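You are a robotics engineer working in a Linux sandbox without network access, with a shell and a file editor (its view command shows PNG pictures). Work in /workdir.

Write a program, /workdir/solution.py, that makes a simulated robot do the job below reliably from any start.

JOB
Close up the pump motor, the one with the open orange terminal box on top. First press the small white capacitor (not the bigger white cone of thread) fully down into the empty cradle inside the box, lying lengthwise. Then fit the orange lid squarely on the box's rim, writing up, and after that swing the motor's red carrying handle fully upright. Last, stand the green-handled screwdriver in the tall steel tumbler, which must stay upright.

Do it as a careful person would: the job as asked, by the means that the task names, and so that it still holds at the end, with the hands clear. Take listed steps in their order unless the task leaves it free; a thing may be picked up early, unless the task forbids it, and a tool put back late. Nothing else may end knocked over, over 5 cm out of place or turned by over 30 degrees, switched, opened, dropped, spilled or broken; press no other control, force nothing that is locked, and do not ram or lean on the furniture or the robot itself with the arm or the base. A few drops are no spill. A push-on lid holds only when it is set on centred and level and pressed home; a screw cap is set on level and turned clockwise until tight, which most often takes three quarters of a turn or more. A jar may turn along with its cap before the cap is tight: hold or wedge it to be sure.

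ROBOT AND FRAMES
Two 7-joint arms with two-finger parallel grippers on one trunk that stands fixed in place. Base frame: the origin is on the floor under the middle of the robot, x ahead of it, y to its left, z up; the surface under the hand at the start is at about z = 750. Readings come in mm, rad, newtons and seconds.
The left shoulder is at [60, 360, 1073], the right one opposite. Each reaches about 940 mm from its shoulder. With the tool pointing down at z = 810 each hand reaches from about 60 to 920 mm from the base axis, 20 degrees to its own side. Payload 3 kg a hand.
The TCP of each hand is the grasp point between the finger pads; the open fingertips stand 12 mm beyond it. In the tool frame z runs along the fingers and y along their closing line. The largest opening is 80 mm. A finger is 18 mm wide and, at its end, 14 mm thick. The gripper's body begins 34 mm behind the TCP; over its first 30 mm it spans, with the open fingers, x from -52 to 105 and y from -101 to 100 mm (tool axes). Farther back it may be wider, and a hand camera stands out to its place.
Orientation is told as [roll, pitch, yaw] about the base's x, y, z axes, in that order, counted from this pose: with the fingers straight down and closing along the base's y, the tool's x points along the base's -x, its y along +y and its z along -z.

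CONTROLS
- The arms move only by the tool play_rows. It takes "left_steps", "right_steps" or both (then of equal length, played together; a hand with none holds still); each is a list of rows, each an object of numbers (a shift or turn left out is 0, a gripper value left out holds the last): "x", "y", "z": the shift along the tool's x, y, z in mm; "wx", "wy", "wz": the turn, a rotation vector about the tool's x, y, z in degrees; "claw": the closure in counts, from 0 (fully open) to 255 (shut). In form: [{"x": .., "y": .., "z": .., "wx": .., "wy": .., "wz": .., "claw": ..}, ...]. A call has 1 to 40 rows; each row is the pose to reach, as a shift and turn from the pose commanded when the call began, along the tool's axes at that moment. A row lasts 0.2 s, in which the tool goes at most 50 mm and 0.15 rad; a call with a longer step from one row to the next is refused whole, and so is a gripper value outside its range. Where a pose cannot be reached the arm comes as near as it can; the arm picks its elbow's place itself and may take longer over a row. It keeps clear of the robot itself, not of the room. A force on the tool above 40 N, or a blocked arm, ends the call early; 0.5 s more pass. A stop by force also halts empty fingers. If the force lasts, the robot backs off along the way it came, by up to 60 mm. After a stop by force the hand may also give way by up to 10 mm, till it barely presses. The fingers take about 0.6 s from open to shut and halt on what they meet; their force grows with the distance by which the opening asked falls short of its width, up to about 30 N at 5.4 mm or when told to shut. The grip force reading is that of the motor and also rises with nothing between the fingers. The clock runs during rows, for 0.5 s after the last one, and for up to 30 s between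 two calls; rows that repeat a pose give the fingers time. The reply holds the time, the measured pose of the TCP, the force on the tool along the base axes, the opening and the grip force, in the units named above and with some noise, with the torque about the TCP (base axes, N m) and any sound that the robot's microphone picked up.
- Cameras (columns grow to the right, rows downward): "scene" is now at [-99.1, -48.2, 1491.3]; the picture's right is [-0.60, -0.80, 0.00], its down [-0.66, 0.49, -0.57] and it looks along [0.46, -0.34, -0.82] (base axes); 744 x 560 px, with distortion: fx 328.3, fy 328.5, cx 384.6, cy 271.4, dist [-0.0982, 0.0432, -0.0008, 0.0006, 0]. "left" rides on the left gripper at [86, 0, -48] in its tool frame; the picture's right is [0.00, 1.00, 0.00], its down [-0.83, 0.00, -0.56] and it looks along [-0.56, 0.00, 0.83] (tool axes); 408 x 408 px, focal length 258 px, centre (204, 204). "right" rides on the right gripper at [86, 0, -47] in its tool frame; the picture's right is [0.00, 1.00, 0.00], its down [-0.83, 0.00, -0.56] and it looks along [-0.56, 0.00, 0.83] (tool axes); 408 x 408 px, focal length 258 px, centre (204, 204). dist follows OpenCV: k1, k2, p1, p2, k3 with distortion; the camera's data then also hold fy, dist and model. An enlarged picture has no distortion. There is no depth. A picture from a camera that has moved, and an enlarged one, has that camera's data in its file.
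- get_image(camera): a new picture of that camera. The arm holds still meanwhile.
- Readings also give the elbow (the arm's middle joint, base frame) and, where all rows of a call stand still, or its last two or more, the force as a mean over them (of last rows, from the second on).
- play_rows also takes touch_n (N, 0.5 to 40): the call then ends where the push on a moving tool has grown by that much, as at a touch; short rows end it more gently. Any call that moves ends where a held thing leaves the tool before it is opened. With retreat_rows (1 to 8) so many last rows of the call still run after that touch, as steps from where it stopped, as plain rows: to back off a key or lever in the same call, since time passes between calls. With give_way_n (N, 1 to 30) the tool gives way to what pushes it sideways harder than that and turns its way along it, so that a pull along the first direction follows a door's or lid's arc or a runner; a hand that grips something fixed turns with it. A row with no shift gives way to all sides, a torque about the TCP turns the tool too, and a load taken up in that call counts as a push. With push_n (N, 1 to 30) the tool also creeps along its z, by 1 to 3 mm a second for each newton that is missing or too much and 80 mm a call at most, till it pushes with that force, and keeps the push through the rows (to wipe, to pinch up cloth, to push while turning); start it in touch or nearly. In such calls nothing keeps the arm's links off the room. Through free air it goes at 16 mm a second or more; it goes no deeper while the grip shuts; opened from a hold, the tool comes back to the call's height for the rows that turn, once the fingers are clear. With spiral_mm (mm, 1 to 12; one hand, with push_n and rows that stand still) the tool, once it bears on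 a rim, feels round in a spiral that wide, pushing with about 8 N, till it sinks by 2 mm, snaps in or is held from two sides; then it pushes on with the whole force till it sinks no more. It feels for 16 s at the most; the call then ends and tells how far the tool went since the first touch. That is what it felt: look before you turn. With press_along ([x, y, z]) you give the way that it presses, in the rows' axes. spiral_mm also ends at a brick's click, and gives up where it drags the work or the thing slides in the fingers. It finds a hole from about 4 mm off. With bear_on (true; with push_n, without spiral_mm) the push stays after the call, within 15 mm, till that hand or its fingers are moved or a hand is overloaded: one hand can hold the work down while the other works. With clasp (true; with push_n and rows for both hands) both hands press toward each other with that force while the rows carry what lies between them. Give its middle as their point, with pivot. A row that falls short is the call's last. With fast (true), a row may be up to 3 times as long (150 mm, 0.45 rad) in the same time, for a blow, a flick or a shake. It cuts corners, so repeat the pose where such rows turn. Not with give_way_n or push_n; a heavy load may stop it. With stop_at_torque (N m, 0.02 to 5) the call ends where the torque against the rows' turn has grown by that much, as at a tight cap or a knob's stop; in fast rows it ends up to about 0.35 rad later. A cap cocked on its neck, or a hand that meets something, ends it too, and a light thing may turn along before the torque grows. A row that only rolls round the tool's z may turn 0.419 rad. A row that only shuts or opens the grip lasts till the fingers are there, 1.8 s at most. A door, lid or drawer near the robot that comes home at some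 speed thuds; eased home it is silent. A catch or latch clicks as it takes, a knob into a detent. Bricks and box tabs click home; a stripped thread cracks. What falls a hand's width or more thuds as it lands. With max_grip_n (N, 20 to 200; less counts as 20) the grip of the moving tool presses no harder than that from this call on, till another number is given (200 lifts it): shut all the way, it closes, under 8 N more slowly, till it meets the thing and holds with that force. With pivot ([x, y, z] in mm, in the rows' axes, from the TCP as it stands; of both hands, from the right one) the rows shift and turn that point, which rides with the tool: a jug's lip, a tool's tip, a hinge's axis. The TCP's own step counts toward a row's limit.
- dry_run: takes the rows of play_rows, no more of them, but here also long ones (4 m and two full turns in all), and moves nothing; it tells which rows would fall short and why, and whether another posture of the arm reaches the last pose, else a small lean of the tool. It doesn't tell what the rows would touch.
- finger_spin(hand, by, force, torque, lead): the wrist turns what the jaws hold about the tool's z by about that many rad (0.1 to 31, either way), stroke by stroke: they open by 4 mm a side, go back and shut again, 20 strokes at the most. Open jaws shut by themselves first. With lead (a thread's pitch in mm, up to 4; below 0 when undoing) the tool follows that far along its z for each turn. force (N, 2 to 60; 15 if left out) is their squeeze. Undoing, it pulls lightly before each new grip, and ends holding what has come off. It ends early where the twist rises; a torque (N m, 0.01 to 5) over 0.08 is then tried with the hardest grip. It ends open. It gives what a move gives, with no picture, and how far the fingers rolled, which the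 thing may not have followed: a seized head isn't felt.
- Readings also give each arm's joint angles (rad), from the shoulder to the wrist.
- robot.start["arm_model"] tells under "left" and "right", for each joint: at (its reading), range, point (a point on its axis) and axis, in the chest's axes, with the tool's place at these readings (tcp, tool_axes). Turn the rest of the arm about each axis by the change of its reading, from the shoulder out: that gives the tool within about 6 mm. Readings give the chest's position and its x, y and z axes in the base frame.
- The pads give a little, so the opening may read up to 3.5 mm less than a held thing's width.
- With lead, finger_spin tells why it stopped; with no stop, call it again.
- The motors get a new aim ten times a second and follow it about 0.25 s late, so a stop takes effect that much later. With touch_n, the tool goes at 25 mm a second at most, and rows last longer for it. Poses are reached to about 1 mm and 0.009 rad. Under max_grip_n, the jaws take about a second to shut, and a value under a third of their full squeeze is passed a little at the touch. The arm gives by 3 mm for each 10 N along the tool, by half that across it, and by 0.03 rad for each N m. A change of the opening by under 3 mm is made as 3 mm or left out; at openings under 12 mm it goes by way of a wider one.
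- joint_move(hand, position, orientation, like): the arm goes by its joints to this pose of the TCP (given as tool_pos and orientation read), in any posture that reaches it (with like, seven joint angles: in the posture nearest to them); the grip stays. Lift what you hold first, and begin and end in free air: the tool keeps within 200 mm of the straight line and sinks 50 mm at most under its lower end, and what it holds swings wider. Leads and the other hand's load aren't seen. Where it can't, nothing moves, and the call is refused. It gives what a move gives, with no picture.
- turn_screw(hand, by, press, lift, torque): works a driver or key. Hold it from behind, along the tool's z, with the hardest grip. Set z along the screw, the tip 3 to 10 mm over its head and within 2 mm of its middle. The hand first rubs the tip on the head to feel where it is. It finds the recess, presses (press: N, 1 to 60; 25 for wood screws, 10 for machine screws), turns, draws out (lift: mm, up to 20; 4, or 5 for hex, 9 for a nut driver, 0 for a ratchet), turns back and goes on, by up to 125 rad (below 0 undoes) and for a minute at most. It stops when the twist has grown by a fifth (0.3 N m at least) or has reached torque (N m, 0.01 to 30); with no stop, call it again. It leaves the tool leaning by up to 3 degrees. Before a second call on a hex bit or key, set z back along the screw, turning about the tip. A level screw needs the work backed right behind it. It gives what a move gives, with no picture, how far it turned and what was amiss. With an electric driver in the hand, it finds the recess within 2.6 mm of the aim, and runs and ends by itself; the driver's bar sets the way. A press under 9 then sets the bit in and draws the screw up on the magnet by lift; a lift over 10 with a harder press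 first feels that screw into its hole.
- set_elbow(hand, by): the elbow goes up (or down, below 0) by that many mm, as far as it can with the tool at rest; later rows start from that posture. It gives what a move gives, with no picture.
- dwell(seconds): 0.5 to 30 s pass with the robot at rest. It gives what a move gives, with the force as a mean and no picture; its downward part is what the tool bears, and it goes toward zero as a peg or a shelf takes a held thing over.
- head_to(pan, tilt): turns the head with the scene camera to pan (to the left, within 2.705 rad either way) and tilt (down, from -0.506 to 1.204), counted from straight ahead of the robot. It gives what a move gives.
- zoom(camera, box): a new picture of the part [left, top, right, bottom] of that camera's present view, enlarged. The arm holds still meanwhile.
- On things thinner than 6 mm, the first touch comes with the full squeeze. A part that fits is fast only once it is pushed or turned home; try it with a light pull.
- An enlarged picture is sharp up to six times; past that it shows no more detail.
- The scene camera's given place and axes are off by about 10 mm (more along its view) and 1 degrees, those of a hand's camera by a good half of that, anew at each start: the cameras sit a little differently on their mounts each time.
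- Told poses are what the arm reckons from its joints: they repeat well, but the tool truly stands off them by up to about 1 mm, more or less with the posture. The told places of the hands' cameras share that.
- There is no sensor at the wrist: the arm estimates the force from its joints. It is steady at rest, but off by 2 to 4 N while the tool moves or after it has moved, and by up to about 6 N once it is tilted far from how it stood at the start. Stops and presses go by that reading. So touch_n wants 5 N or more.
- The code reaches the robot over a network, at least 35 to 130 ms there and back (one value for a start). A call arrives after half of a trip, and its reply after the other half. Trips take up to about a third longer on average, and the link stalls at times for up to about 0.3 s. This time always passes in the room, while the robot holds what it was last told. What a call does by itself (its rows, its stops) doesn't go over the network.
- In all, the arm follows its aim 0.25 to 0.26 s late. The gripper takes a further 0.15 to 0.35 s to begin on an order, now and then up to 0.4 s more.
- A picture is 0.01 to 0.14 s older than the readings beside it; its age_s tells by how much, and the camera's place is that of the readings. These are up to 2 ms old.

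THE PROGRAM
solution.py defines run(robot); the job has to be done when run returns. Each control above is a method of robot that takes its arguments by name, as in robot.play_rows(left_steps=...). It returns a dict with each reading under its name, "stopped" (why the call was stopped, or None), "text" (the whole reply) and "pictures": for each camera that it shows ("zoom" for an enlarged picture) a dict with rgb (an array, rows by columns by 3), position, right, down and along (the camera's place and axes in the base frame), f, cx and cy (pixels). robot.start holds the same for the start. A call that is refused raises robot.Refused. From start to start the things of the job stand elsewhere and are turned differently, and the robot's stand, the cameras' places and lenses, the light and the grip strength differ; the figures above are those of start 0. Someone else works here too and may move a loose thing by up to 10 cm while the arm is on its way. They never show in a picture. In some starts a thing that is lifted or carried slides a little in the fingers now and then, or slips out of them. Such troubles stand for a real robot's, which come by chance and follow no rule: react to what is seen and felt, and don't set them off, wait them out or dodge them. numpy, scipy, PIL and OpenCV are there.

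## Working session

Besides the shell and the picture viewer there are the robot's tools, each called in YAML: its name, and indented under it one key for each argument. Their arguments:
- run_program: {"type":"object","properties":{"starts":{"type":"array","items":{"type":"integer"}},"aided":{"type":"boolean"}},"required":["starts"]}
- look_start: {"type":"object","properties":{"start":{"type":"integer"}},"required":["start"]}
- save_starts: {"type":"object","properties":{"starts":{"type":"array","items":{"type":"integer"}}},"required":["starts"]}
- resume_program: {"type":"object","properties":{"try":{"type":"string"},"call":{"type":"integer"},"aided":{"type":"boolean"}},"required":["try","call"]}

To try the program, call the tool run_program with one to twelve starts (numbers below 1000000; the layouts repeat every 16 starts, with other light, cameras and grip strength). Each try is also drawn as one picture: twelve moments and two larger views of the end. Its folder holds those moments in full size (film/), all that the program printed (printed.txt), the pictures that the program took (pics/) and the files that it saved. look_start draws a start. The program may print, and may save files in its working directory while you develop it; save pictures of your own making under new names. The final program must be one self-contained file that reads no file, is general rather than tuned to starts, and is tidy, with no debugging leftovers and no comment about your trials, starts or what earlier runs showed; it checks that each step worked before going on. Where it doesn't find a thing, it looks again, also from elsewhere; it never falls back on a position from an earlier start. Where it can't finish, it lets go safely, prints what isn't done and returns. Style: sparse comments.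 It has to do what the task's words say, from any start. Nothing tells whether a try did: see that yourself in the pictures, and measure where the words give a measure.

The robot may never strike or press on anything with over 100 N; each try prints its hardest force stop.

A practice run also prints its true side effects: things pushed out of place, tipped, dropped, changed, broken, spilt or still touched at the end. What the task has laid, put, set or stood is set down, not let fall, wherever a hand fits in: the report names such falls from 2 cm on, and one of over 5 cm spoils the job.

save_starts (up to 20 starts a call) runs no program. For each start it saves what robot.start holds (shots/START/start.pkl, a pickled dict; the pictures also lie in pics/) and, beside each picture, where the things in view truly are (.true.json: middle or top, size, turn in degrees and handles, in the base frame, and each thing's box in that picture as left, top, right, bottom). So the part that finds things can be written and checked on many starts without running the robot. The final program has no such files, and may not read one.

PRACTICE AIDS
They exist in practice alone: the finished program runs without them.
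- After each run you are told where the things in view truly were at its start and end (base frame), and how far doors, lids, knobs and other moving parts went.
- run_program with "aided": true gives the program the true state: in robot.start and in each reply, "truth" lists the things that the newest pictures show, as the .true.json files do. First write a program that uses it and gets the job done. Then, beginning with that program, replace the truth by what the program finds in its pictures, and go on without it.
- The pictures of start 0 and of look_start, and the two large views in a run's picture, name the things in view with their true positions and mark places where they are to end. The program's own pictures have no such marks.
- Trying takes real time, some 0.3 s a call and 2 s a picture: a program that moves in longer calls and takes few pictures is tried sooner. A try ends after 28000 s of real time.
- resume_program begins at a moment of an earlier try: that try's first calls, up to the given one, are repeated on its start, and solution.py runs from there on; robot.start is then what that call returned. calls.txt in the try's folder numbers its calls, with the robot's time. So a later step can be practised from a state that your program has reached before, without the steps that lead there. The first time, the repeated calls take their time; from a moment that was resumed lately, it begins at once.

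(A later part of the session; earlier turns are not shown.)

```bash
cd /workdir; cat src/p1_core.py src/p2_motor.py src/p3_cam.py
```

```text
"""Close up the pump motor: capacitor, lid, handle; then stand the screwdriver in the tumbler."""
import collections
import heapq
import itertools
import math

import cv2
import numpy as np
from scipy.optimize import least_squares
from scipy.spatial import cKDTree
from scipy.spatial.transform import Rotation

TABLE = 750.0
RIM = TABLE + 152
CRUISE = RIM + 105
EX, EY, UP = np.eye(3)
DOWN = np.diag([-1.0, 1.0, -1.0])
CAMERA_AT = np.array([86.0, 0.0, -48.0])
CAMERA_ALONG = np.array([-0.5623, 0.0, 0.827])
CAMERA_TILT = 34.2
CRAMPED = 450.0


class Failed(Exception):
    pass


class Dropped(Failed):
    pass


# ---------------------------------------------------------------- geometry

def norm(v):
    return float(np.linalg.norm(v))


def unit(v):
    return v / norm(v)


def cross_matrix(a):
    return np.array([[0, -a[2], a[1]], [a[2], 0, -a[0]], [-a[1], a[0], 0]])


def from_rotvec(w):
    angle = norm(w)
    if angle < 1e-6:
        return np.eye(3) + cross_matrix(w)
    k = cross_matrix(w / angle)
    return np.eye(3) + math.sin(angle) * k + (1 - math.cos(angle)) * k @ k


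def to_rotvec(R):
    v = np.array([R[2, 1] - R[1, 2], R[0, 2] - R[2, 0], R[1, 0] - R[0, 1]]) / 2
    sine, cosine = norm(v), (np.trace(R) - 1) / 2
    if sine < 1e-4:
        return v if cosine > 0 else Rotation.from_matrix(R).as_rotvec()
    return v * math.atan2(sine, cosine) / sine


def turn(axis, degrees):
    return from_rotvec(math.radians(degrees) * np.asarray(axis, float))


def heading(degrees):
    return turn(UP, degrees)[:, 0]


def bearing(v):
    return math.degrees(math.atan2(v[1], v[0]))


def wrap(degrees, period=360):
    return (degrees + period / 2) % period - period / 2


def tool(yaw, pitch=0.0, roll=0.0):
    """Tool axes. The camera sits opposite the heading; a positive pitch points the fingers toward it."""
    return turn(UP, yaw) @ turn(EX, roll) @ turn(EY, pitch) @ DOWN


def swing_twist(R):
    axis = np.cross(-UP, R[:, 2])
    swing = axis * math.atan2(norm(axis), -R[2, 2]) / max(norm(axis), 1e-9)
    return swing, bearing(-from_rotvec(-swing) @ R[:, 0])


def densify(start, poses, step, angle=0.12):
    path = []
    for (p0, R0), (p1, R1) in zip([start] + poses, poses):
        w = to_rotvec(R0.T @ R1)
        n = max(1, math.ceil(max(norm(p1 - p0) / step, norm(w) / angle)))
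        path += [(p0 + (p1 - p0) * i / n, R0 @ from_rotvec(w * i / n)) for i in range(1, n + 1)]
    return path


def lattice(xs, ys, zs):
    return np.array(list(itertools.product(xs, ys, zs)), float)


# The hand as blocks (low and high corner) in the tool frame: body, sensor block, camera, wrist.
BODY = np.array([[[-17, -92, -60], [17, 92, -36]], [[-22, -101, -112], [22, 101, -48]],
                 [[-53, -19, -82], [0, 19, -44]], [[20, -6, -100], [85, 6, -65]], [[76, -15, -80], [110, 15, -47]],
                 [[-46, -46, -240], [46, 46, -106]], [[-30, -92, -155], [30, 92, -106]]], float)
BODY_CORNERS = np.vstack([lattice(*block.T) for block in BODY])


def finger_blocks(width):
    half = width / 2
    one = np.array([[[-9, half, -3], [9, half + 14, 12]], [[-11, half + 4, -36], [11, half + 28, -14]]])
    return np.vstack([one, np.sort(one * [1, -1, 1], axis=1)])


def fingertip_depth(R, width):
    """How far the lowest corner of the fingers lies under the TCP."""
    return -float((lattice([-9, 9], [-width / 2 - 14, width / 2 + 14], [12]) @ R[2]).min())


def clearance(p, R, width, cloud):
    """The least gap between the hand and a cloud of points or the bench. Fingers may come 8 mm closer."""
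    gap = min(p[2] + (BODY_CORNERS @ R[2]).min() - TABLE - 6, 30)
    q = (cloud - p) @ R
    q = q[(np.abs(q - [28, 0, -114]) < [112, 131, 156]).all(1)]
    for blocks, grace in ((BODY, 0), (finger_blocks(width), 8)):
        for low, high in blocks:
            d = np.maximum(low - q, q - high)
            gap = (np.linalg.norm(np.maximum(d, 0), axis=1) + np.minimum(d.max(1), 0) + grace).min(initial=gap)
    return float(gap)


def block_cloud(low, high):
    counts = np.ceil((np.array(high) - low) / 7).astype(int) + 1
    points = lattice(*[np.linspace(a, b, n) for a, b, n in zip(low, high, counts)])
    return points[((points == low) | (points == high)).any(1)]


def drum_cloud(radius, start, end):
    """Surface points of a cylinder round the x axis."""
    def ring(x, r):
        angles = np.linspace(0, 2 * math.pi, int(r) + 4, endpoint=False)
        return np.c_[np.full(len(angles), x), r * np.cos(angles), r * np.sin(angles)]

    return np.vstack([ring(x, radius) for x in np.arange(start, end, 8)]
                     + [ring(x, r) for x in (start, end) for r in np.arange(radius, 0, -9)])


# ---------------------------------------------------------------- arms

class Chain:
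    """Kinematics of one arm."""

    def __init__(self, start, side):
        model, chest = start['arm_model'][side], np.array(start['chest position'])
        self.zero = np.array(model['at'])
        self.low, self.high = np.array(model['range']).T + [[0.1], [-0.1]]
        self.low[3], self.low[5] = 0.56, -0.3
        self.points = np.array(model['point']) + chest
        self.axes = np.array([unit(np.array(a)) for a in model['axis']])
        self.tcp = np.array(model['tcp']) + chest
        self.R = Rotation.from_matrix(np.array(model['tool_axes']).T).as_matrix()

    def forward(self, q):
        R, t = np.eye(3), np.zeros(3)
        points, axes = np.empty((7, 3)), np.empty((7, 3))
        for i in range(7):
            points[i], axes[i] = R @ self.points[i] + t, R @ self.axes[i]
            R = R @ from_rotvec(self.axes[i] * (q[i] - self.zero[i]))
            t = points[i] - R @ self.points[i]
        return R @ self.tcp + t, R @ self.R, points, axes

    def inverse(self, p, R, q, rounds=25):
        for _ in range(rounds):
            x, Q, points, axes = self.forward(q)
            error = np.r_[(p - x) / 300, to_rotvec(R @ Q.T)]
            size = norm(error)
            if size < 2e-3:
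                return q
            error *= min(1, 0.4 / size)
            J = np.vstack([np.cross(axes, x - points).T / 300, axes.T])
            for _ in range(2):
                step = J.T @ np.linalg.solve(J @ J.T + (2e-4 + 0.02 * min(size, 0.4)) * np.eye(6), error)
                out = (q + step < self.low) | (q + step > self.high)
                if not out.any():
                    break
                part = np.where(out, np.clip(q + step, self.low, self.high) - q, 0)
                error, q = error - J @ part, q + part
                J[:, out] = 0
            q = np.clip(q + step, self.low, self.high)
        return None

    def follow(self, q, start, poses):
        """The joint angles along a path, or None where the arm can't follow it."""
        postures = []
        for p, R in densify(start, poses, 70, 0.3):
            last, q = q, self.inverse(p, R, q)
            if q is None or np.abs(q - last).max() > 0.9:
                return None
            postures.append(q)
        return postures

    def links(self, q):
        """Centres and radii of balls that cover forearm and wrist."""
        p, R, points, axes = self.forward(q)
        forearm = np.linspace(points[4], points[3], 7)
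        plates = [forearm[:3] + side * axes[5] for side in (70, -70)]
        return np.vstack([forearm, p - 207 * R[:, 2]] + plates), np.r_[[58] * 8, [42] * 6]


class Arm:
    def __init__(self, robot, side, state):
        self.robot, self.side, self.state = robot, side, state
        self.chain = Chain(robot.start, side)
        self.shoulder = self.chain.points[0]
        self.aim = self.pose
        self.doubt = np.diag([0.3] * 3 + [1e-5] * 3)
        self.load = None
        self.carried = np.zeros((1, 3))
        self.mount = None

    def reading(self, name):
        return np.array(self.state[f'{self.side}_{name}'], float)

    @property
    def pose(self):
        return self.reading('tool_pos'), Rotation.from_euler('xyz', self.reading('orientation')).as_matrix() @ DOWN

    @property
    def yaw(self):
        return swing_twist(self.aim[1])[1]

    @property
    def joints(self):
        return self.reading('joint angles')

    @property
    def opening(self):
        return float(self.reading('opening'))

    def rows(self, path):
        p0, R0 = self.aim
        return [dict(zip(('x', 'y', 'z', 'wx', 'wy', 'wz'),
                         map(float, np.r_[R0.T @ (p - p0), np.degrees(to_rotvec(R0.T @ R))]))) for p, R in path]

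    def track(self, path, stopped, yielding):
        """Rows count from the commanded pose, which is not reported: filter it from the readings."""
        p, R = self.pose
        start, self.aim = self.aim, path[-1]
        noise = np.diag([0.4] * 3 + [2e-5] * 3)
        if stopped:
            self.aim = min(densify(start, path, 0.3, 0.002),
                           key=lambda a: norm(a[0] - p) + 60 * norm(to_rotvec(a[1].T @ R)))
        F = np.eye(6)
        F[:3, 3:] = -cross_matrix(self.aim[0] - start[0])
        self.doubt = F @ self.doubt @ F.T + noise * (1.0 if stopped or yielding else 0.02)
        miss = np.r_[p - self.aim[0], to_rotvec(R @ self.aim[1].T)]
        if yielding or norm(miss[:3]) > 5 or norm(miss[3:]) > 0.04:
            self.aim, self.doubt = (p, R), noise * 4
        elif norm(self.reading('force')) < 7:
            gain = self.doubt @ np.linalg.inv(self.doubt + noise)
            change = gain @ miss
            self.aim = self.aim[0] + change[:3], from_rotvec(change[3:]) @ self.aim[1]
            self.doubt = self.doubt - gain @ self.doubt

    def play(self, poses, step=35, angle=0.12, width=None, **options):
        """Go through the poses on straight lines. True if a touch or a force ended the move."""
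        path = densify(self.aim, poses, step, angle)
        while path:
            count = min(len(path), 40)
            while norm(to_rotvec(self.aim[1].T @ path[count - 1][1])) > 2.6:
                count -= 1
            part, path = path[:count], path[count:]
            rows = self.rows(part)
            if width is not None:
                rows = [dict(row, claw=int(np.clip(round(255 * (1 - width / 80)), 0, 255))) for row in rows]
            reply = self.robot.play_rows(**{f'{self.side}_steps': rows}, **options)
            self.state.update(reply)
            self.track(part, reply['stopped'], 'push_n' in options)
            if self.load and self.opening < self.load - 6:
                self.load = None
                raise Dropped('it slipped out of the fingers')
            if reply['stopped']:
                return True
        return False

    def move(self, p, R=None, **options):
        return self.play([(np.array(p, float), self.aim[1] if R is None else R)], **options)

    def shift(self, by, **options):
        return self.move(self.aim[0] + by, **options)

    def feel(self, p, R=None, touch=6, step=3):
        return self.move(p, R, step=step, touch_n=touch)

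    def set_width(self, width):
        self.load, self.carried = None, np.zeros((1, 3))
        self.move(self.aim[0], width=width)

    def slack(self, p, R):
        """How much farther the arm could stretch at this pose."""
        q = (self.shoulder - p) @ R
        return 716 - math.hypot(math.hypot(q[0], q[1]) - 88, q[2] + 207)

    def routes(self, start, goal):
        """Ways from pose to pose above everything on the bench, with the wrist turning either way."""
        def raised(p, R):
            lowest = p[2] + min((np.vstack([BODY_CORNERS, self.carried]) @ R[2]).min(), -15)
            p = p + UP * max(0, CRUISE - 15 - lowest)
            slack = self.slack(p, R)
            return p + heading(bearing(self.shoulder - p)) * (np.clip(slack, 4, CRAMPED) - slack), R

        (p0, R0), (p1, R1) = raised(*start), raised(*goal)
        (s0, yaw0), (s1, yaw1) = swing_twist(R0), swing_twist(R1)
        short = wrap(yaw1 - yaw0)
        for twist in (short, short - math.copysign(360, short)):
            n = 1 + int(max(abs(twist) / 35, norm(s1 - s0) / 0.4))
            middle = [raised(p0 + (p1 - p0) * t, from_rotvec(s0 + (s1 - s0) * t) @ tool(yaw0 + twist * t))
                      for t in np.arange(1, n) / n]
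            yield [(p0, R0)] + middle + [(p1, R1), goal]

    def plan(self, legs):
        """The route to the first leg and the joint angles all along the way, or None if out of reach."""
        if min(self.slack(*pose) for leg in legs for pose in leg) < 0:
            return None
        q, here, first, postures = self.joints, self.aim, None, []
        for leg in legs:
            for route in self.routes(here, leg[0]):
                found = self.chain.follow(q, here, route + leg[1:])
                if found:
                    break
            else:
                return None
            q, here, first = found[-1], leg[-1], first or route
            postures += found
        return first, postures

    def travel(self, p, R, step=35, width=None):
        plan = self.plan([[(p, R)]])
        if plan is None:
            raise Failed(f'the {self.side} arm finds no way')
        route = plan[0]
        if norm((p - self.aim[0])[:2]) < 5 and norm(to_rotvec(self.aim[1].T @ R)) < 0.05:
            route = []
        if self.play(route + [(p, R)], step=step, width=width):
            raise Failed(f'the {self.side} arm was stopped on its way')
        if norm(self.pose[0] - p) > 2.5:
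            self.move(p, R, step=10)
        if norm(self.pose[0] - p) > 4 or norm(to_rotvec(self.pose[1].T @ R)) > 0.04:
            raise Failed(f'the {self.side} arm falls short')

    def park(self):
        p, R = np.array([330, math.copysign(640, self.shoulder[1]), CRUISE + 130]), tool(0)
        if norm(self.aim[0] - p) < 10:
            return
        if self.plan([[(p, R)]]):
            self.travel(p, R, step=45)
            return
        self.feel([*self.aim[0][:2], p[2]], touch=20, step=5)
        self.state.update(self.robot.joint_move(hand=self.side, position=p.tolist(), orientation=[0, 0, 0],
                                                like=list(self.robot.start[f'{self.side}_joint angles'])))
        self.aim = self.pose


# ---------------------------------------------------------------- the motor

HANDLE_PIVOT, HANDLE_RADIUS, HANDLE_FOLDED = 19.0, 80.0, 110.0


class Motor:
    """Frame at the middle of the box's rim: u toward the pump, v toward the terminal block and the handle."""

    def __init__(self, centre, yaw):
        self.place(centre, yaw)
        self.lid_on = False
        self.handle = HANDLE_FOLDED

    def place(self, centre, yaw):
        self.centre, self.yaw = np.array(centre, float), yaw
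        self.axes = turn(UP, yaw)
        self.u, self.v = self.axes[:, 0], self.axes[:, 1]

    def at(self, u, v, z=0.0):
        return self.centre + self.axes @ np.array([u, v, z], float)

    def bar(self, angle, u=0.0):
        a = math.radians(angle)
        return self.at(u, HANDLE_RADIUS * math.sin(a), HANDLE_RADIUS * math.cos(a) - HANDLE_PIVOT)

    def covers(self, points, margin=16):
        return (np.abs((points - self.centre) @ self.axes)[:, :2] - margin < [55, 43]).all(1)

    def cloud(self, handle=True):
        drums = np.vstack([drum_cloud(68, -68, 68), drum_cloud(57, -90, -68), drum_cloud(46, 68, 120)]) - 90 * UP
        parts = [drums[drums[:, 2] > -130], block_cloud([-55, -43, -40], [55, 43, 3 * self.lid_on]),
                 block_cloud([-12, 42, -30], [12, 60, -5])]
        if self.lid_on:
            parts += [block_cloud([-39, -41, 3], [39, 41, 24]), block_cloud([-53, -27, 3], [53, 27, 24])]
        if handle:
            parts.append(block_cloud([-66, -7, 0], [66, 7, HANDLE_RADIUS + 5]) @ turn(EX, self.handle) - HANDLE_PIVOT * UP)
        return self.centre + np.vstack(parts) @ self.axes.T


# ---------------------------------------------------------------- pictures

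def read_pixels(image, pixels):
    pixels = np.clip(pixels, -1e4, 1e4).astype(np.float32)
    values = cv2.remap(image, pixels if pixels.ndim == 3 else pixels[None], None, cv2.INTER_LINEAR,
                       borderMode=cv2.BORDER_REPLICATE)
    return values if pixels.ndim == 3 else values[0]


class Picture:
    def __init__(self, data, tool_axes=None, mount=None):
        self.data, self.tool_axes = data, tool_axes
        self.rgb = np.asarray(data['rgb'], np.float32)
        self.focal = np.array([data['f'], data.get('fy') or data['f']], float)
        self.middle = np.array([data['cx'], data['cy']], float)
        self.position, self.axes = self.placed(mount)

    def placed(self, mount):
        position = np.array(self.data['position'], float)
        axes = np.array([self.data[k] for k in ('right', 'down', 'along')], float).T
        if mount is None:
            return position, axes
        return position + self.tool_axes @ mount[:3], from_rotvec(self.tool_axes @ np.radians(mount[3:])) @ axes

    def project(self, points, mount=None):
        position, axes = (self.position, self.axes) if mount is None else self.placed(mount)
        q = (points - position) @ axes
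        xy = q[..., :2] / np.maximum(q[..., 2:], 1e-3)
        if self.data.get('dist') is not None:
            k1, k2 = self.data['dist'][:2]
            r2 = np.minimum((xy ** 2).sum(-1, keepdims=True), 4)
            xy = xy * (1 + k1 * r2 + k2 * r2 ** 2)
        return self.middle + self.focal * xy

    def on_plane(self, pixels, z):
        xy = (np.asarray(pixels, float) - self.middle) / self.focal
        rays = xy @ self.axes[:, :2].T + self.axes[:, 2]
        return self.position + rays * (z - self.position[2]) / rays[..., 2:]

    def covers(self, points, margin=0):
        pixels = self.project(points)
        return ((pixels >= margin) & (pixels <= np.array(self.rgb.shape[1::-1]) - 1 - margin)).all(-1)

    def sample(self, points, image=None):
        return read_pixels(self.rgb if image is None else image, self.project(points))


class Plan:
    """A level grid on which pictures are laid out as seen from straight above."""

    def __init__(self, centre, half, cell, yaw=0.0):
        self.centre, self.cell, self.axes = np.array(centre, float), cell, turn(UP, yaw)
        self.count = int(half / cell)
        steps = np.arange(2 * self.count + 1)
        self.points = self.at(np.stack(np.meshgrid(steps, steps), -1))

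    def at(self, cells):
        return self.centre + (np.asarray(cells, float) - self.count) * self.cell @ self.axes[:, :2].T


def peaks(response, radius, most):
    """Local maxima as (column, row, value), refined to a fraction of a cell."""
    size = 2 * radius + 1
    top = (response == cv2.dilate(response, np.ones((size, size), np.uint8))) & (response > 0)
    top[[0, -1]] = top[:, [0, -1]] = False
    rows, columns = np.nonzero(top)

    def vertex(a, b, c):
        return (a - c) / min(2 * (a - 2 * b + c), -1e-9)

    order = np.argsort(-response[rows, columns])[:most]
    return np.array([(j + vertex(*response[i, j - 1:j + 2]), i + vertex(*response[i - 1:i + 2, j]), response[i, j])
                     for i, j in zip(rows[order], columns[order])]).reshape(-1, 3)


def stereo_heights(first, second, grid):
    """Heights over the bench in the grid's cells, NaN where unseen, from two pictures taken at one level."""
    base = second.position - first.position
    plan = Plan(grid.centre, grid.count * grid.cell + 60, 1.2, bearing(base))
    pair = [np.pad((255 * (picture.sample(plan.points) / 255) ** 0.6).astype(np.uint8), ((0, 0), (64, 32), (0, 0)))
            for picture in (first, second)]
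    matcher = cv2.StereoSGBM_create(-32, 80, 5, P1=600, P2=3600, disp12MaxDiff=1, uniquenessRatio=12,
                                    speckleWindowSize=100, speckleRange=1, mode=cv2.STEREO_SGBM_MODE_HH)
    shift = matcher.compute(*pair)[:, 64:-32] / 16 * plan.cell
    matched, shift = shift > -38, np.maximum(shift, 0)
    points = plan.points + (first.position - plan.points) * (shift / (shift + norm(base[:2])))[..., None]
    points = points[matched & first.covers(points) & second.covers(points)]
    cells = np.round((points - grid.centre)[:, :2] / grid.cell).astype(int) + grid.count
    inside = ((cells >= 0) & (cells <= 2 * grid.count)).all(1)
    cells, size = tuple(cells[inside].T[::-1]), grid.points.shape[:2]
    total, count = np.zeros(size), np.zeros(size)
    np.add.at(total, cells, points[inside, 2] - TABLE)
    np.add.at(count, cells, 1)
    return np.where(count >= 5, total / np.maximum(count, 1), np.nan)


def clutter_cloud(pictures, centre):
    """What stands on the bench round a point, as columns of points."""
    grid = Plan([centre[0], centre[1], TABLE], 200, 5)
    heights = np.fmin(*[stereo_heights(pictures[0], other, grid) for other in pictures[1:]])
    heights = cv2.medianBlur(np.nan_to_num(heights).clip(0, 180).astype(np.uint8), 3).astype(float)
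    return np.vstack([grid.points[heights > depth + 16] + (heights[heights > depth + 16, None] - depth) * UP
                      for depth in range(0, 170, 20)])
```

```bash
cd /workdir; cat src/p4_see.py src/p5_things.py
```

```text
# ---------------------------------------------------------------- box and lid: four screw holes

HOLES = np.array([[1, 1, 0], [-1, 1, 0], [-1, -1, 0], [1, -1, 0]]) * [46.5, 34.5, 0]
LID_FLANGE, LID_TOP, LID_LIP = 6.0, 27.0, 3.0


def ramp(x, low, high):
    return np.clip((x - low) / (high - low), 0, 1)


def hue_saturation(rgb):
    hsv = cv2.cvtColor(rgb + 2, cv2.COLOR_RGB2HSV)
    return wrap(hsv[..., 0]), hsv[..., 1], hsv[..., 2]


def warm(rgb):
    hue, saturation, value = hue_saturation(rgb)
    return ramp(saturation, 0.42, 0.62) * ramp(-np.abs(hue - 7), -28, -20) * ramp(value, 35, 55)


def hole_spots(picture, centre, half):
    plan = Plan(centre, half, 0.4)
    rgb = picture.sample(plan.points)
    red = np.log(rgb[..., 0] + 15)
    both = np.dstack([red, red - np.log(rgb[..., 1] + 15)])
    y, x = np.mgrid[-11:12, -11:12] * plan.cell
    radius, angle = np.hypot(x, y), np.arctan2(y, x)

    def mean(image, kernel):
        return cv2.filter2D(image, -1, (kernel / kernel.sum()).astype(np.float32))

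    ring = ramp(radius, 2.1, 2.5) * ramp(-radius, -4.1, -3.7)
    core = mean(red, ramp(-radius, -2.2, -1.8))
    sectors = np.array([mean(both, ring * (np.cos(angle - a) > 0.7)) for a in np.arange(6) * math.pi / 3])
    around, tint = sectors[..., 0], sectors[..., 1].min(0)
    response = (0.6 * around.mean(0) + 0.4 * around.min(0) - core) * ramp(tint, 0.08, 0.25) * (around.min(0) > core)
    found = peaks(response, 5, 40)
    found = found[found[:, 2] > 0.06]
    return plan.at(found[:, :2]), np.minimum(found[:, 2], 0.6)


def hole_pattern(picture, centre, half, slack=0.06):
    """The four holes of box or lid near a point: (middle, yaw, pixels), a missing hole as NaN; or None."""
    spots, strength = hole_spots(picture, centre, half)
    z, model = spots[:, 0] + 1j * spots[:, 1], HOLES[:, 0] + 1j * HOLES[:, 1]
    best, best_score = None, 0
    for i, j in itertools.permutations(range(len(z)), 2):
        factor = (z[i] - z[j]) / (model[0] - model[1])
        if abs(abs(factor) - 1) > slack:
            continue
        misses = np.abs(z[i] + (model - model[0]) * factor - z[:, None])
        nearest, miss = misses.argmin(0), misses.min(0)
        seen = miss < 1.2 + 25 * slack
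        score = ((0.25 + strength[nearest]) * (1 - miss / 6))[seen].sum()
        if seen.sum() >= 3 and score > best_score:
            best, best_score = (nearest, seen), score
    if best is None:
        return None
    nearest, seen = best
    factor, middle = np.linalg.lstsq(np.c_[model, np.ones(4)][seen], z[nearest][seen], rcond=None)[0]
    pixels = np.where(seen[:, None], picture.project(spots[nearest]), np.nan)
    return np.array([middle.real, middle.imag, centre[2]]), math.degrees(np.angle(factor)), pixels


def facing(pattern, yaw):
    """The same pattern, numbered from the end that points nearest to yaw."""
    middle, own, pixels = pattern
    return pattern if abs(wrap(own - yaw)) < 90 else (middle, wrap(own + 180), np.roll(pixels, 2, 0))


def hole_errors(picture, pixels, middle, axes, mount=None):
    scale = norm(picture.position - middle) / picture.focal[0]
    return np.nan_to_num(picture.project(middle + HOLES @ axes.T, mount) - pixels).ravel() * scale


def calibrate(views, middle, yaw):
    """Mount errors of the hand cameras and the place of the box, from (camera number, picture, pixels)."""
    def errors(x):
        parts = []
        for n, picture, pixels in views:
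            e = hole_errors(picture, pixels, x[12:15], turn(UP, x[15]), x[6 * n:6 * n + 6]).reshape(4, 2)
            parts += [(e - e.mean(0)).ravel() / 0.12, e.mean(0) / 0.3]
        return np.concatenate(parts + [x[:12] / np.tile([6, 6, 6, 0.5, 0.5, 0.5], 2), [(x[14] - RIM) / 0.5]])

    fit = least_squares(errors, np.r_[np.zeros(12), middle, yaw], loss='soft_l1', f_scale=2)
    return fit.x[:12].reshape(2, 6), fit.x[12:15], fit.x[15], np.abs(fit.fun[:-13]).reshape(-1, 10).max(1)


# ---------------------------------------------------------------- loose things

Thing = collections.namedtuple('Thing', 'centre yaw')
CAPACITOR_RADIUS, CAPACITOR_HALF, CAPACITOR_BLADES = 15.5, 29.0, 6.0
GRIP_RADIUS, DRIVER_TIP, DRIVER_BUTT, DRIVER_AXIS = 12.0, 136.0, 34.0, 10.5
TUMBLER_RADIUS, TUMBLER_HEIGHT, TUMBLER_FLOOR = 37.0, 114.0, 7.0


def turned_body(profile, sides):
    angles = np.arange(sides) * 2 * math.pi / sides
    return np.array([[x, r * math.cos(a), r * math.sin(a)] for x, r in profile for a in angles])


CAPACITOR_BODY = turned_body([(-29, 14), (-27, 16), (27.5, 16), (29, 14.5)], 24)
DRIVER_BODY = turned_body([(-34, 8.5), (-26, 12), (24, 12), (46, 10.5), (52, 5)], 12)
LID_BODY = np.vstack([lattice([-55, 55], [-43, 43], [LID_LIP, LID_FLANGE]), lattice([-53, 53], [-27, 27], [LID_TOP]),
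                      lattice([-39, 39], [-41, 41], [LID_TOP])])


def paleness(rgb):
    return np.sqrt(rgb.min(-1) + 10) / 6


def greenness(rgb):
    return ramp((rgb[..., 1] - np.maximum(rgb[..., 0], rgb[..., 2])) / (rgb[..., 1] + 12), 0.02, 0.3)


def redness(rgb):
    return np.log((rgb[..., 0] + 25) / (rgb[..., 2] + 25)) + 0.5 * np.log(rgb[..., 0] + 25)


def bar_spots(picture, image, plan, length, width, rim=7):
    """Places where the image is high in an oblong and low all round it: (score, thing), the best first."""
    image = picture.sample(plan.points, cv2.GaussianBlur(image, (0, 0), 1.0))
    n = int((math.hypot(length, width) / 2 + 2 * rim) / plan.cell)
    y, x = np.mgrid[-n:n + 1, -n:n + 1] * plan.cell
    yaws, responses = np.arange(0, 180, 10), []
    for angle in np.radians(yaws):
        a, b = x * math.cos(angle) + y * math.sin(angle), y * math.cos(angle) - x * math.sin(angle)
        over_a, over_b = np.abs(a) - length / 2, np.abs(b) - width / 2
        ends, sides = (np.abs(over_a - rim) < rim * 0.6) & (over_b < 0), (np.abs(over_b - rim) < rim * 0.6) & (over_a < 0)
        inside, *around = [cv2.filter2D(image, -1, (k / k.sum()).astype(np.float32), borderType=cv2.BORDER_REPLICATE)
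                           for k in ((over_a < 0) & (over_b < 0), ends & (a > 0), ends & (a < 0),
                                     sides & (b > 0), sides & (b < 0))]
        responses.append(inside - 0.6 * np.mean(around, 0) - 0.4 * np.max(around, 0))
    best, which = np.max(responses, 0) * picture.covers(plan.points, 8), np.argmax(responses, 0)
    return [(score, Thing(plan.at([j, i]), float(yaws[which[round(i), round(j)]])))
            for j, i, score in peaks(best, int(width * 0.7 / plan.cell), 6)]


def fit_outline(picture, image, body, place, x, reaches=(7, 3.5, 2), prior=(0.02, 0.02, 0.02, 2)):
    """Move a convex body, posed by place(x), till its outline lies where the image falls off.

    Blur may grow or shrink the outline a little. Gives x and the share of the outline that was found.
    """
    x = start = np.r_[x, 0.0]
    stiffness = np.square(prior)
    for reach in reaches:
        p, R = place(x)
        scale = picture.focal[0] / norm(picture.position - p)
        pixels = picture.project(p + body @ R.T)
        hull = cv2.convexHull(pixels.astype(np.float32), returnPoints=False).ravel()
        lengths = np.r_[0, np.cumsum(np.linalg.norm(pixels[np.roll(hull, -1)] - pixels[hull], axis=1))]
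        along = (np.arange(120) + 0.5) / 120 * lengths[-1]
        k = np.searchsorted(lengths, along) - 1
        a, b, t = hull[k], np.roll(hull, -1)[k], ((along - lengths[k]) / np.diff(lengths)[k])[:, None]
        own = body[a] * (1 - t) + body[b] * t
        normals = (pixels[b] - pixels[a])[:, ::-1] * [1, -1] / np.diff(lengths)[k][:, None]
        at, offsets = picture.project(p + own @ R.T), np.arange(-reach, reach + 0.01, 0.125)
        lines = at[:, None] + normals[:, None] * (offsets[:, None] + x[-1]) * scale
        smooth, half = cv2.GaussianBlur(image, (0, 0), max(0.6, 0.3 * scale)), normals[:, None] * max(1, 0.6 * scale)
        fall = read_pixels(smooth, lines - half) - read_pixels(smooth, lines + half)
        best = (fall * (1 - 0.4 * (offsets / reach) ** 2)).argmax(1)
        strength, edge = fall[np.arange(120), best], lines[np.arange(120), best]
        weight = ramp(strength / max(np.percentile(strength, 70), 0.12), 0.2, 0.7) * picture.covers(p + own @ R.T, 2)

        def misses(x):
            p, R = place(x)
            return ((picture.project(p + own @ R.T) - edge) * normals).sum(1) / scale + x[-1]

        for _ in range(6):
            miss = misses(x)
            J = np.array([misses(x + step) - miss for step in np.eye(len(x)) / 100]) * 100
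            weighted = J * weight ** 2 / (1 + (4 * miss / reach) ** 2)
            x = x - np.linalg.solve(weighted @ J.T + np.diag(stiffness), weighted @ miss + stiffness * (x - start))
    return x[:-1], float((weight * (np.abs(misses(x)) < 1.0)).mean()) * (abs(x[-1]) < 2)


def fit_lying(picture, image, body, guess, **options):
    def place(x):
        return np.array([x[0], x[1], guess.centre[2]]), turn(UP, x[2])

    x, share = fit_outline(picture, image, body, place, [*guess.centre[:2], guess.yaw], **options)
    return Thing(place(x)[0], x[2]), share


def patch(thing, xs, ys, z=0.0):
    return thing.centre + lattice(xs, ys, [z]) @ turn(UP, thing.yaw).T


def capacitor_spots(picture, centre, half, z=TABLE + CAPACITOR_RADIUS):
    return bar_spots(picture, paleness(picture.rgb), Plan([*centre[:2], z], half, 2.5), 58, 31)


def see_capacitor(picture, centre, half, z=TABLE + CAPACITOR_RADIUS):
    """The middle of its body and the heading of its blades, or None."""
    pale = paleness(picture.rgb)
    fits = [fit_lying(picture, pale, CAPACITOR_BODY, guess)
            for score, guess in capacitor_spots(picture, centre, half, z)[:3] if score > 0.25]
    for thing, share in sorted(fits, key=lambda fit: -fit[1]):
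        rgb = picture.sample(patch(thing, np.arange(-26, 27), np.arange(-11, 12), 11))
        if share > 0.6 and np.median(hue_saturation(rgb[None])[1]) < 0.3:
            return max((thing, Thing(thing.centre, thing.yaw + 180)), key=lambda t: blade_evidence(picture, t, rgb))
    return None


def blade_evidence(picture, thing, body_rgb):
    white = np.percentile(body_rgb, 80, axis=0)
    xs, ys = np.arange(30, 35, 0.5), np.arange(-11, 11, 0.5)
    hue, saturation, value = hue_saturation(picture.sample(patch(thing, xs, ys))[None] / white.astype(np.float32) * 220)
    brass = ramp(-np.abs(hue - 38), -22, -12) * ramp(saturation, 0.3, 0.55) * ramp(value, 35, 70)
    ink = picture.sample(patch(thing, np.arange(19, 26, 0.5), ys, 12)).max(-1) < 0.6 * white.max()
    return min(brass.mean(), 0.08) + 0.5 * min(ink.mean(), 0.08)


def lid_spots(picture, centre, half):
    image = warm(picture.rgb) * (0.5 + 0.5 * ramp(hue_saturation(picture.rgb)[0], 4, 14))
    return bar_spots(picture, image, Plan([*centre[:2], TABLE + 15], half, 4), 112, 88, rim=12)


def see_lid(picture, centre, half, foot=TABLE):
    """The middle of its foot and its heading, or None."""
    for score, guess in lid_spots(picture, centre, half)[:2] if foot == TABLE else [(1, Thing(centre, 0))]:
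        pattern = score > 0.1 and hole_pattern(picture, [*guess.centre[:2], foot + LID_FLANGE], 85, 0.04)
        if pattern:
            return Thing(pattern[0] - LID_FLANGE * UP, pattern[1])
    return None


def driver_spots(picture, centre, half):
    return bar_spots(picture, greenness(picture.rgb), Plan([*centre[:2], TABLE + DRIVER_AXIS], half, 2.5), 84, 23)


def see_driver(picture, centre, half):
    """A point in the middle of the handle's thick part and the heading of the tip, or None."""
    green = greenness(picture.rgb)
    for score, guess in driver_spots(picture, centre, half)[:2]:
        if score > 0.2:
            rough = fit_lying(picture, green, DRIVER_BODY - 9 * EX, guess, reaches=(12, 8))[0]
            fits = [fit_lying(picture, green, DRIVER_BODY, Thing(rough.centre - 9 * heading(yaw), yaw))
                    for yaw in (rough.yaw, rough.yaw + 180)]
            thing, share = max(fits, key=lambda fit: fit[1] + neck_evidence(picture, green, fit[0]))
            if share > 0.45:
                return thing
    return None


def neck_evidence(picture, green, thing):
    def edges(x):
        return picture.sample(patch(thing, x + np.arange(-3, 4), [-11, -10.3, 10.3, 11]), green).mean()

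    return edges(-17) - edges(35)


def box_spots(picture, centre, half):
    plan = Plan([*centre[:2], RIM - 15], half, 5)
    image = picture.sample(plan.points, cv2.GaussianBlur(warm(picture.rgb), (0, 0), 1.5)) * picture.covers(plan.points)
    return [(score, Thing(plan.at([j, i]) + 15 * UP, 0.0))
            for j, i, score in peaks(cv2.GaussianBlur(image, (0, 0), 9), 14, 5)]


def see_box(picture, centre, half):
    """The hole pattern of the open box, numbered so that the white terminal block lies toward v; or None."""
    pattern = hole_pattern(picture, [*centre[:2], RIM], half, 0.1)
    if pattern is None:
        return None

    def block(yaw):
        points = patch(Thing(pattern[0], yaw), np.arange(-26, 27, 2), np.arange(21, 32, 2), -18)
        return paleness(picture.sample(points)).mean()

    return facing(pattern, max((pattern[1], pattern[1] + 180), key=block))


def crimson(rgb):
    hue, saturation, _ = hue_saturation(rgb)
    blue = (rgb[..., 2] + 4) / (rgb[..., 1] + 4)
    return ramp(blue, 0.75, 1.0) * ramp(saturation, 0.35, 0.55) * ramp(-np.abs(hue), -30, -20)


def handle_angle(pictures, motor):
    """Where on its arc all the pictures show the handle, or None."""
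    bar = lattice(np.arange(-40, 41, 4), np.arange(-8, 8.1), [HANDLE_RADIUS])
    legs = lattice([-62, 62], np.arange(-8, 8.1), np.arange(40, 65, 4))
    own = np.vstack([bar, legs])
    weight = 1 - (own[:, 1] / 6.5) ** 2
    angles = np.arange(-10, HANDLE_FOLDED + 6)
    points = np.array([motor.centre + (own @ turn(EX, a) - HANDLE_PIVOT * UP) @ motor.axes.T for a in angles])
    scores = np.array([picture.sample(points, crimson(picture.rgb)) @ weight for picture in pictures]) / weight.sum()
    best = np.argmax(scores.min(0) + scores.mean(0))
    return float(angles[best]) if scores[:, best].min() > 0.25 else None


def stands_in(pictures, tumbler):
    """Whether all pictures show the green handle at one place over the tumbler's rim."""
    foot = np.array([*tumbler.centre[:2], TABLE + TUMBLER_FLOOR])
    greens = [greenness(picture.rgb) for picture in pictures]
    for way, lean, off in itertools.product(range(0, 360, 15), (10, 15, 20, 25), (0, 12, 22)):
        axis = turn(heading(way + 90), lean) @ UP
        points = foot - off * heading(way) + np.arange(128, 165, 4)[:, None] * axis
        if min(picture.sample(points, green).mean() for picture, green in zip(pictures, greens)) > 0.6:
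            return True
    return False


def tumbler_spots(picture, centre, half):
    """Rings of the size of the tumbler's rim, at its height."""
    plan = Plan([*centre[:2], TABLE + TUMBLER_HEIGHT], half, 1.0)
    rgb = picture.sample(plan.points)
    light = cv2.GaussianBlur(np.log(rgb.mean(-1) + 15), (0, 0), 0.8)
    gx, gy = cv2.Sobel(light, -1, 1, 0) / 8, cv2.Sobel(light, -1, 0, 1) / 8
    size = np.hypot(gx, gy) + 1e-6
    strong = ramp(size, 0.012, 0.06) * picture.covers(plan.points) * ramp(-hue_saturation(rgb)[1], -0.6, -0.4)
    total = np.zeros_like(light)
    for angle in np.arange(24) * math.pi / 24:
        c, s = math.cos(angle), math.sin(angle)
        edge = cv2.dilate(strong * ramp(np.abs(gx * c + gy * s) / size, 0.9, 0.98), np.ones((2, 2), np.uint8))
        for r in (TUMBLER_RADIUS - 0.3, 0.3 - TUMBLER_RADIUS):
            total += cv2.warpAffine(edge, np.array([[1, 0, -r * c - 0.5], [0, 1, -r * s - 0.5]]), light.shape) / 48
    return [(score, Thing(plan.at([j, i]), 0.0)) for j, i, score in peaks(cv2.GaussianBlur(total, (0, 0), 0.7), 20, 6)]


def see_tumbler(picture, centre, half, least=0.78):
    return next((thing for score, thing in tumbler_spots(picture, centre, half) if score > least), None)
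```

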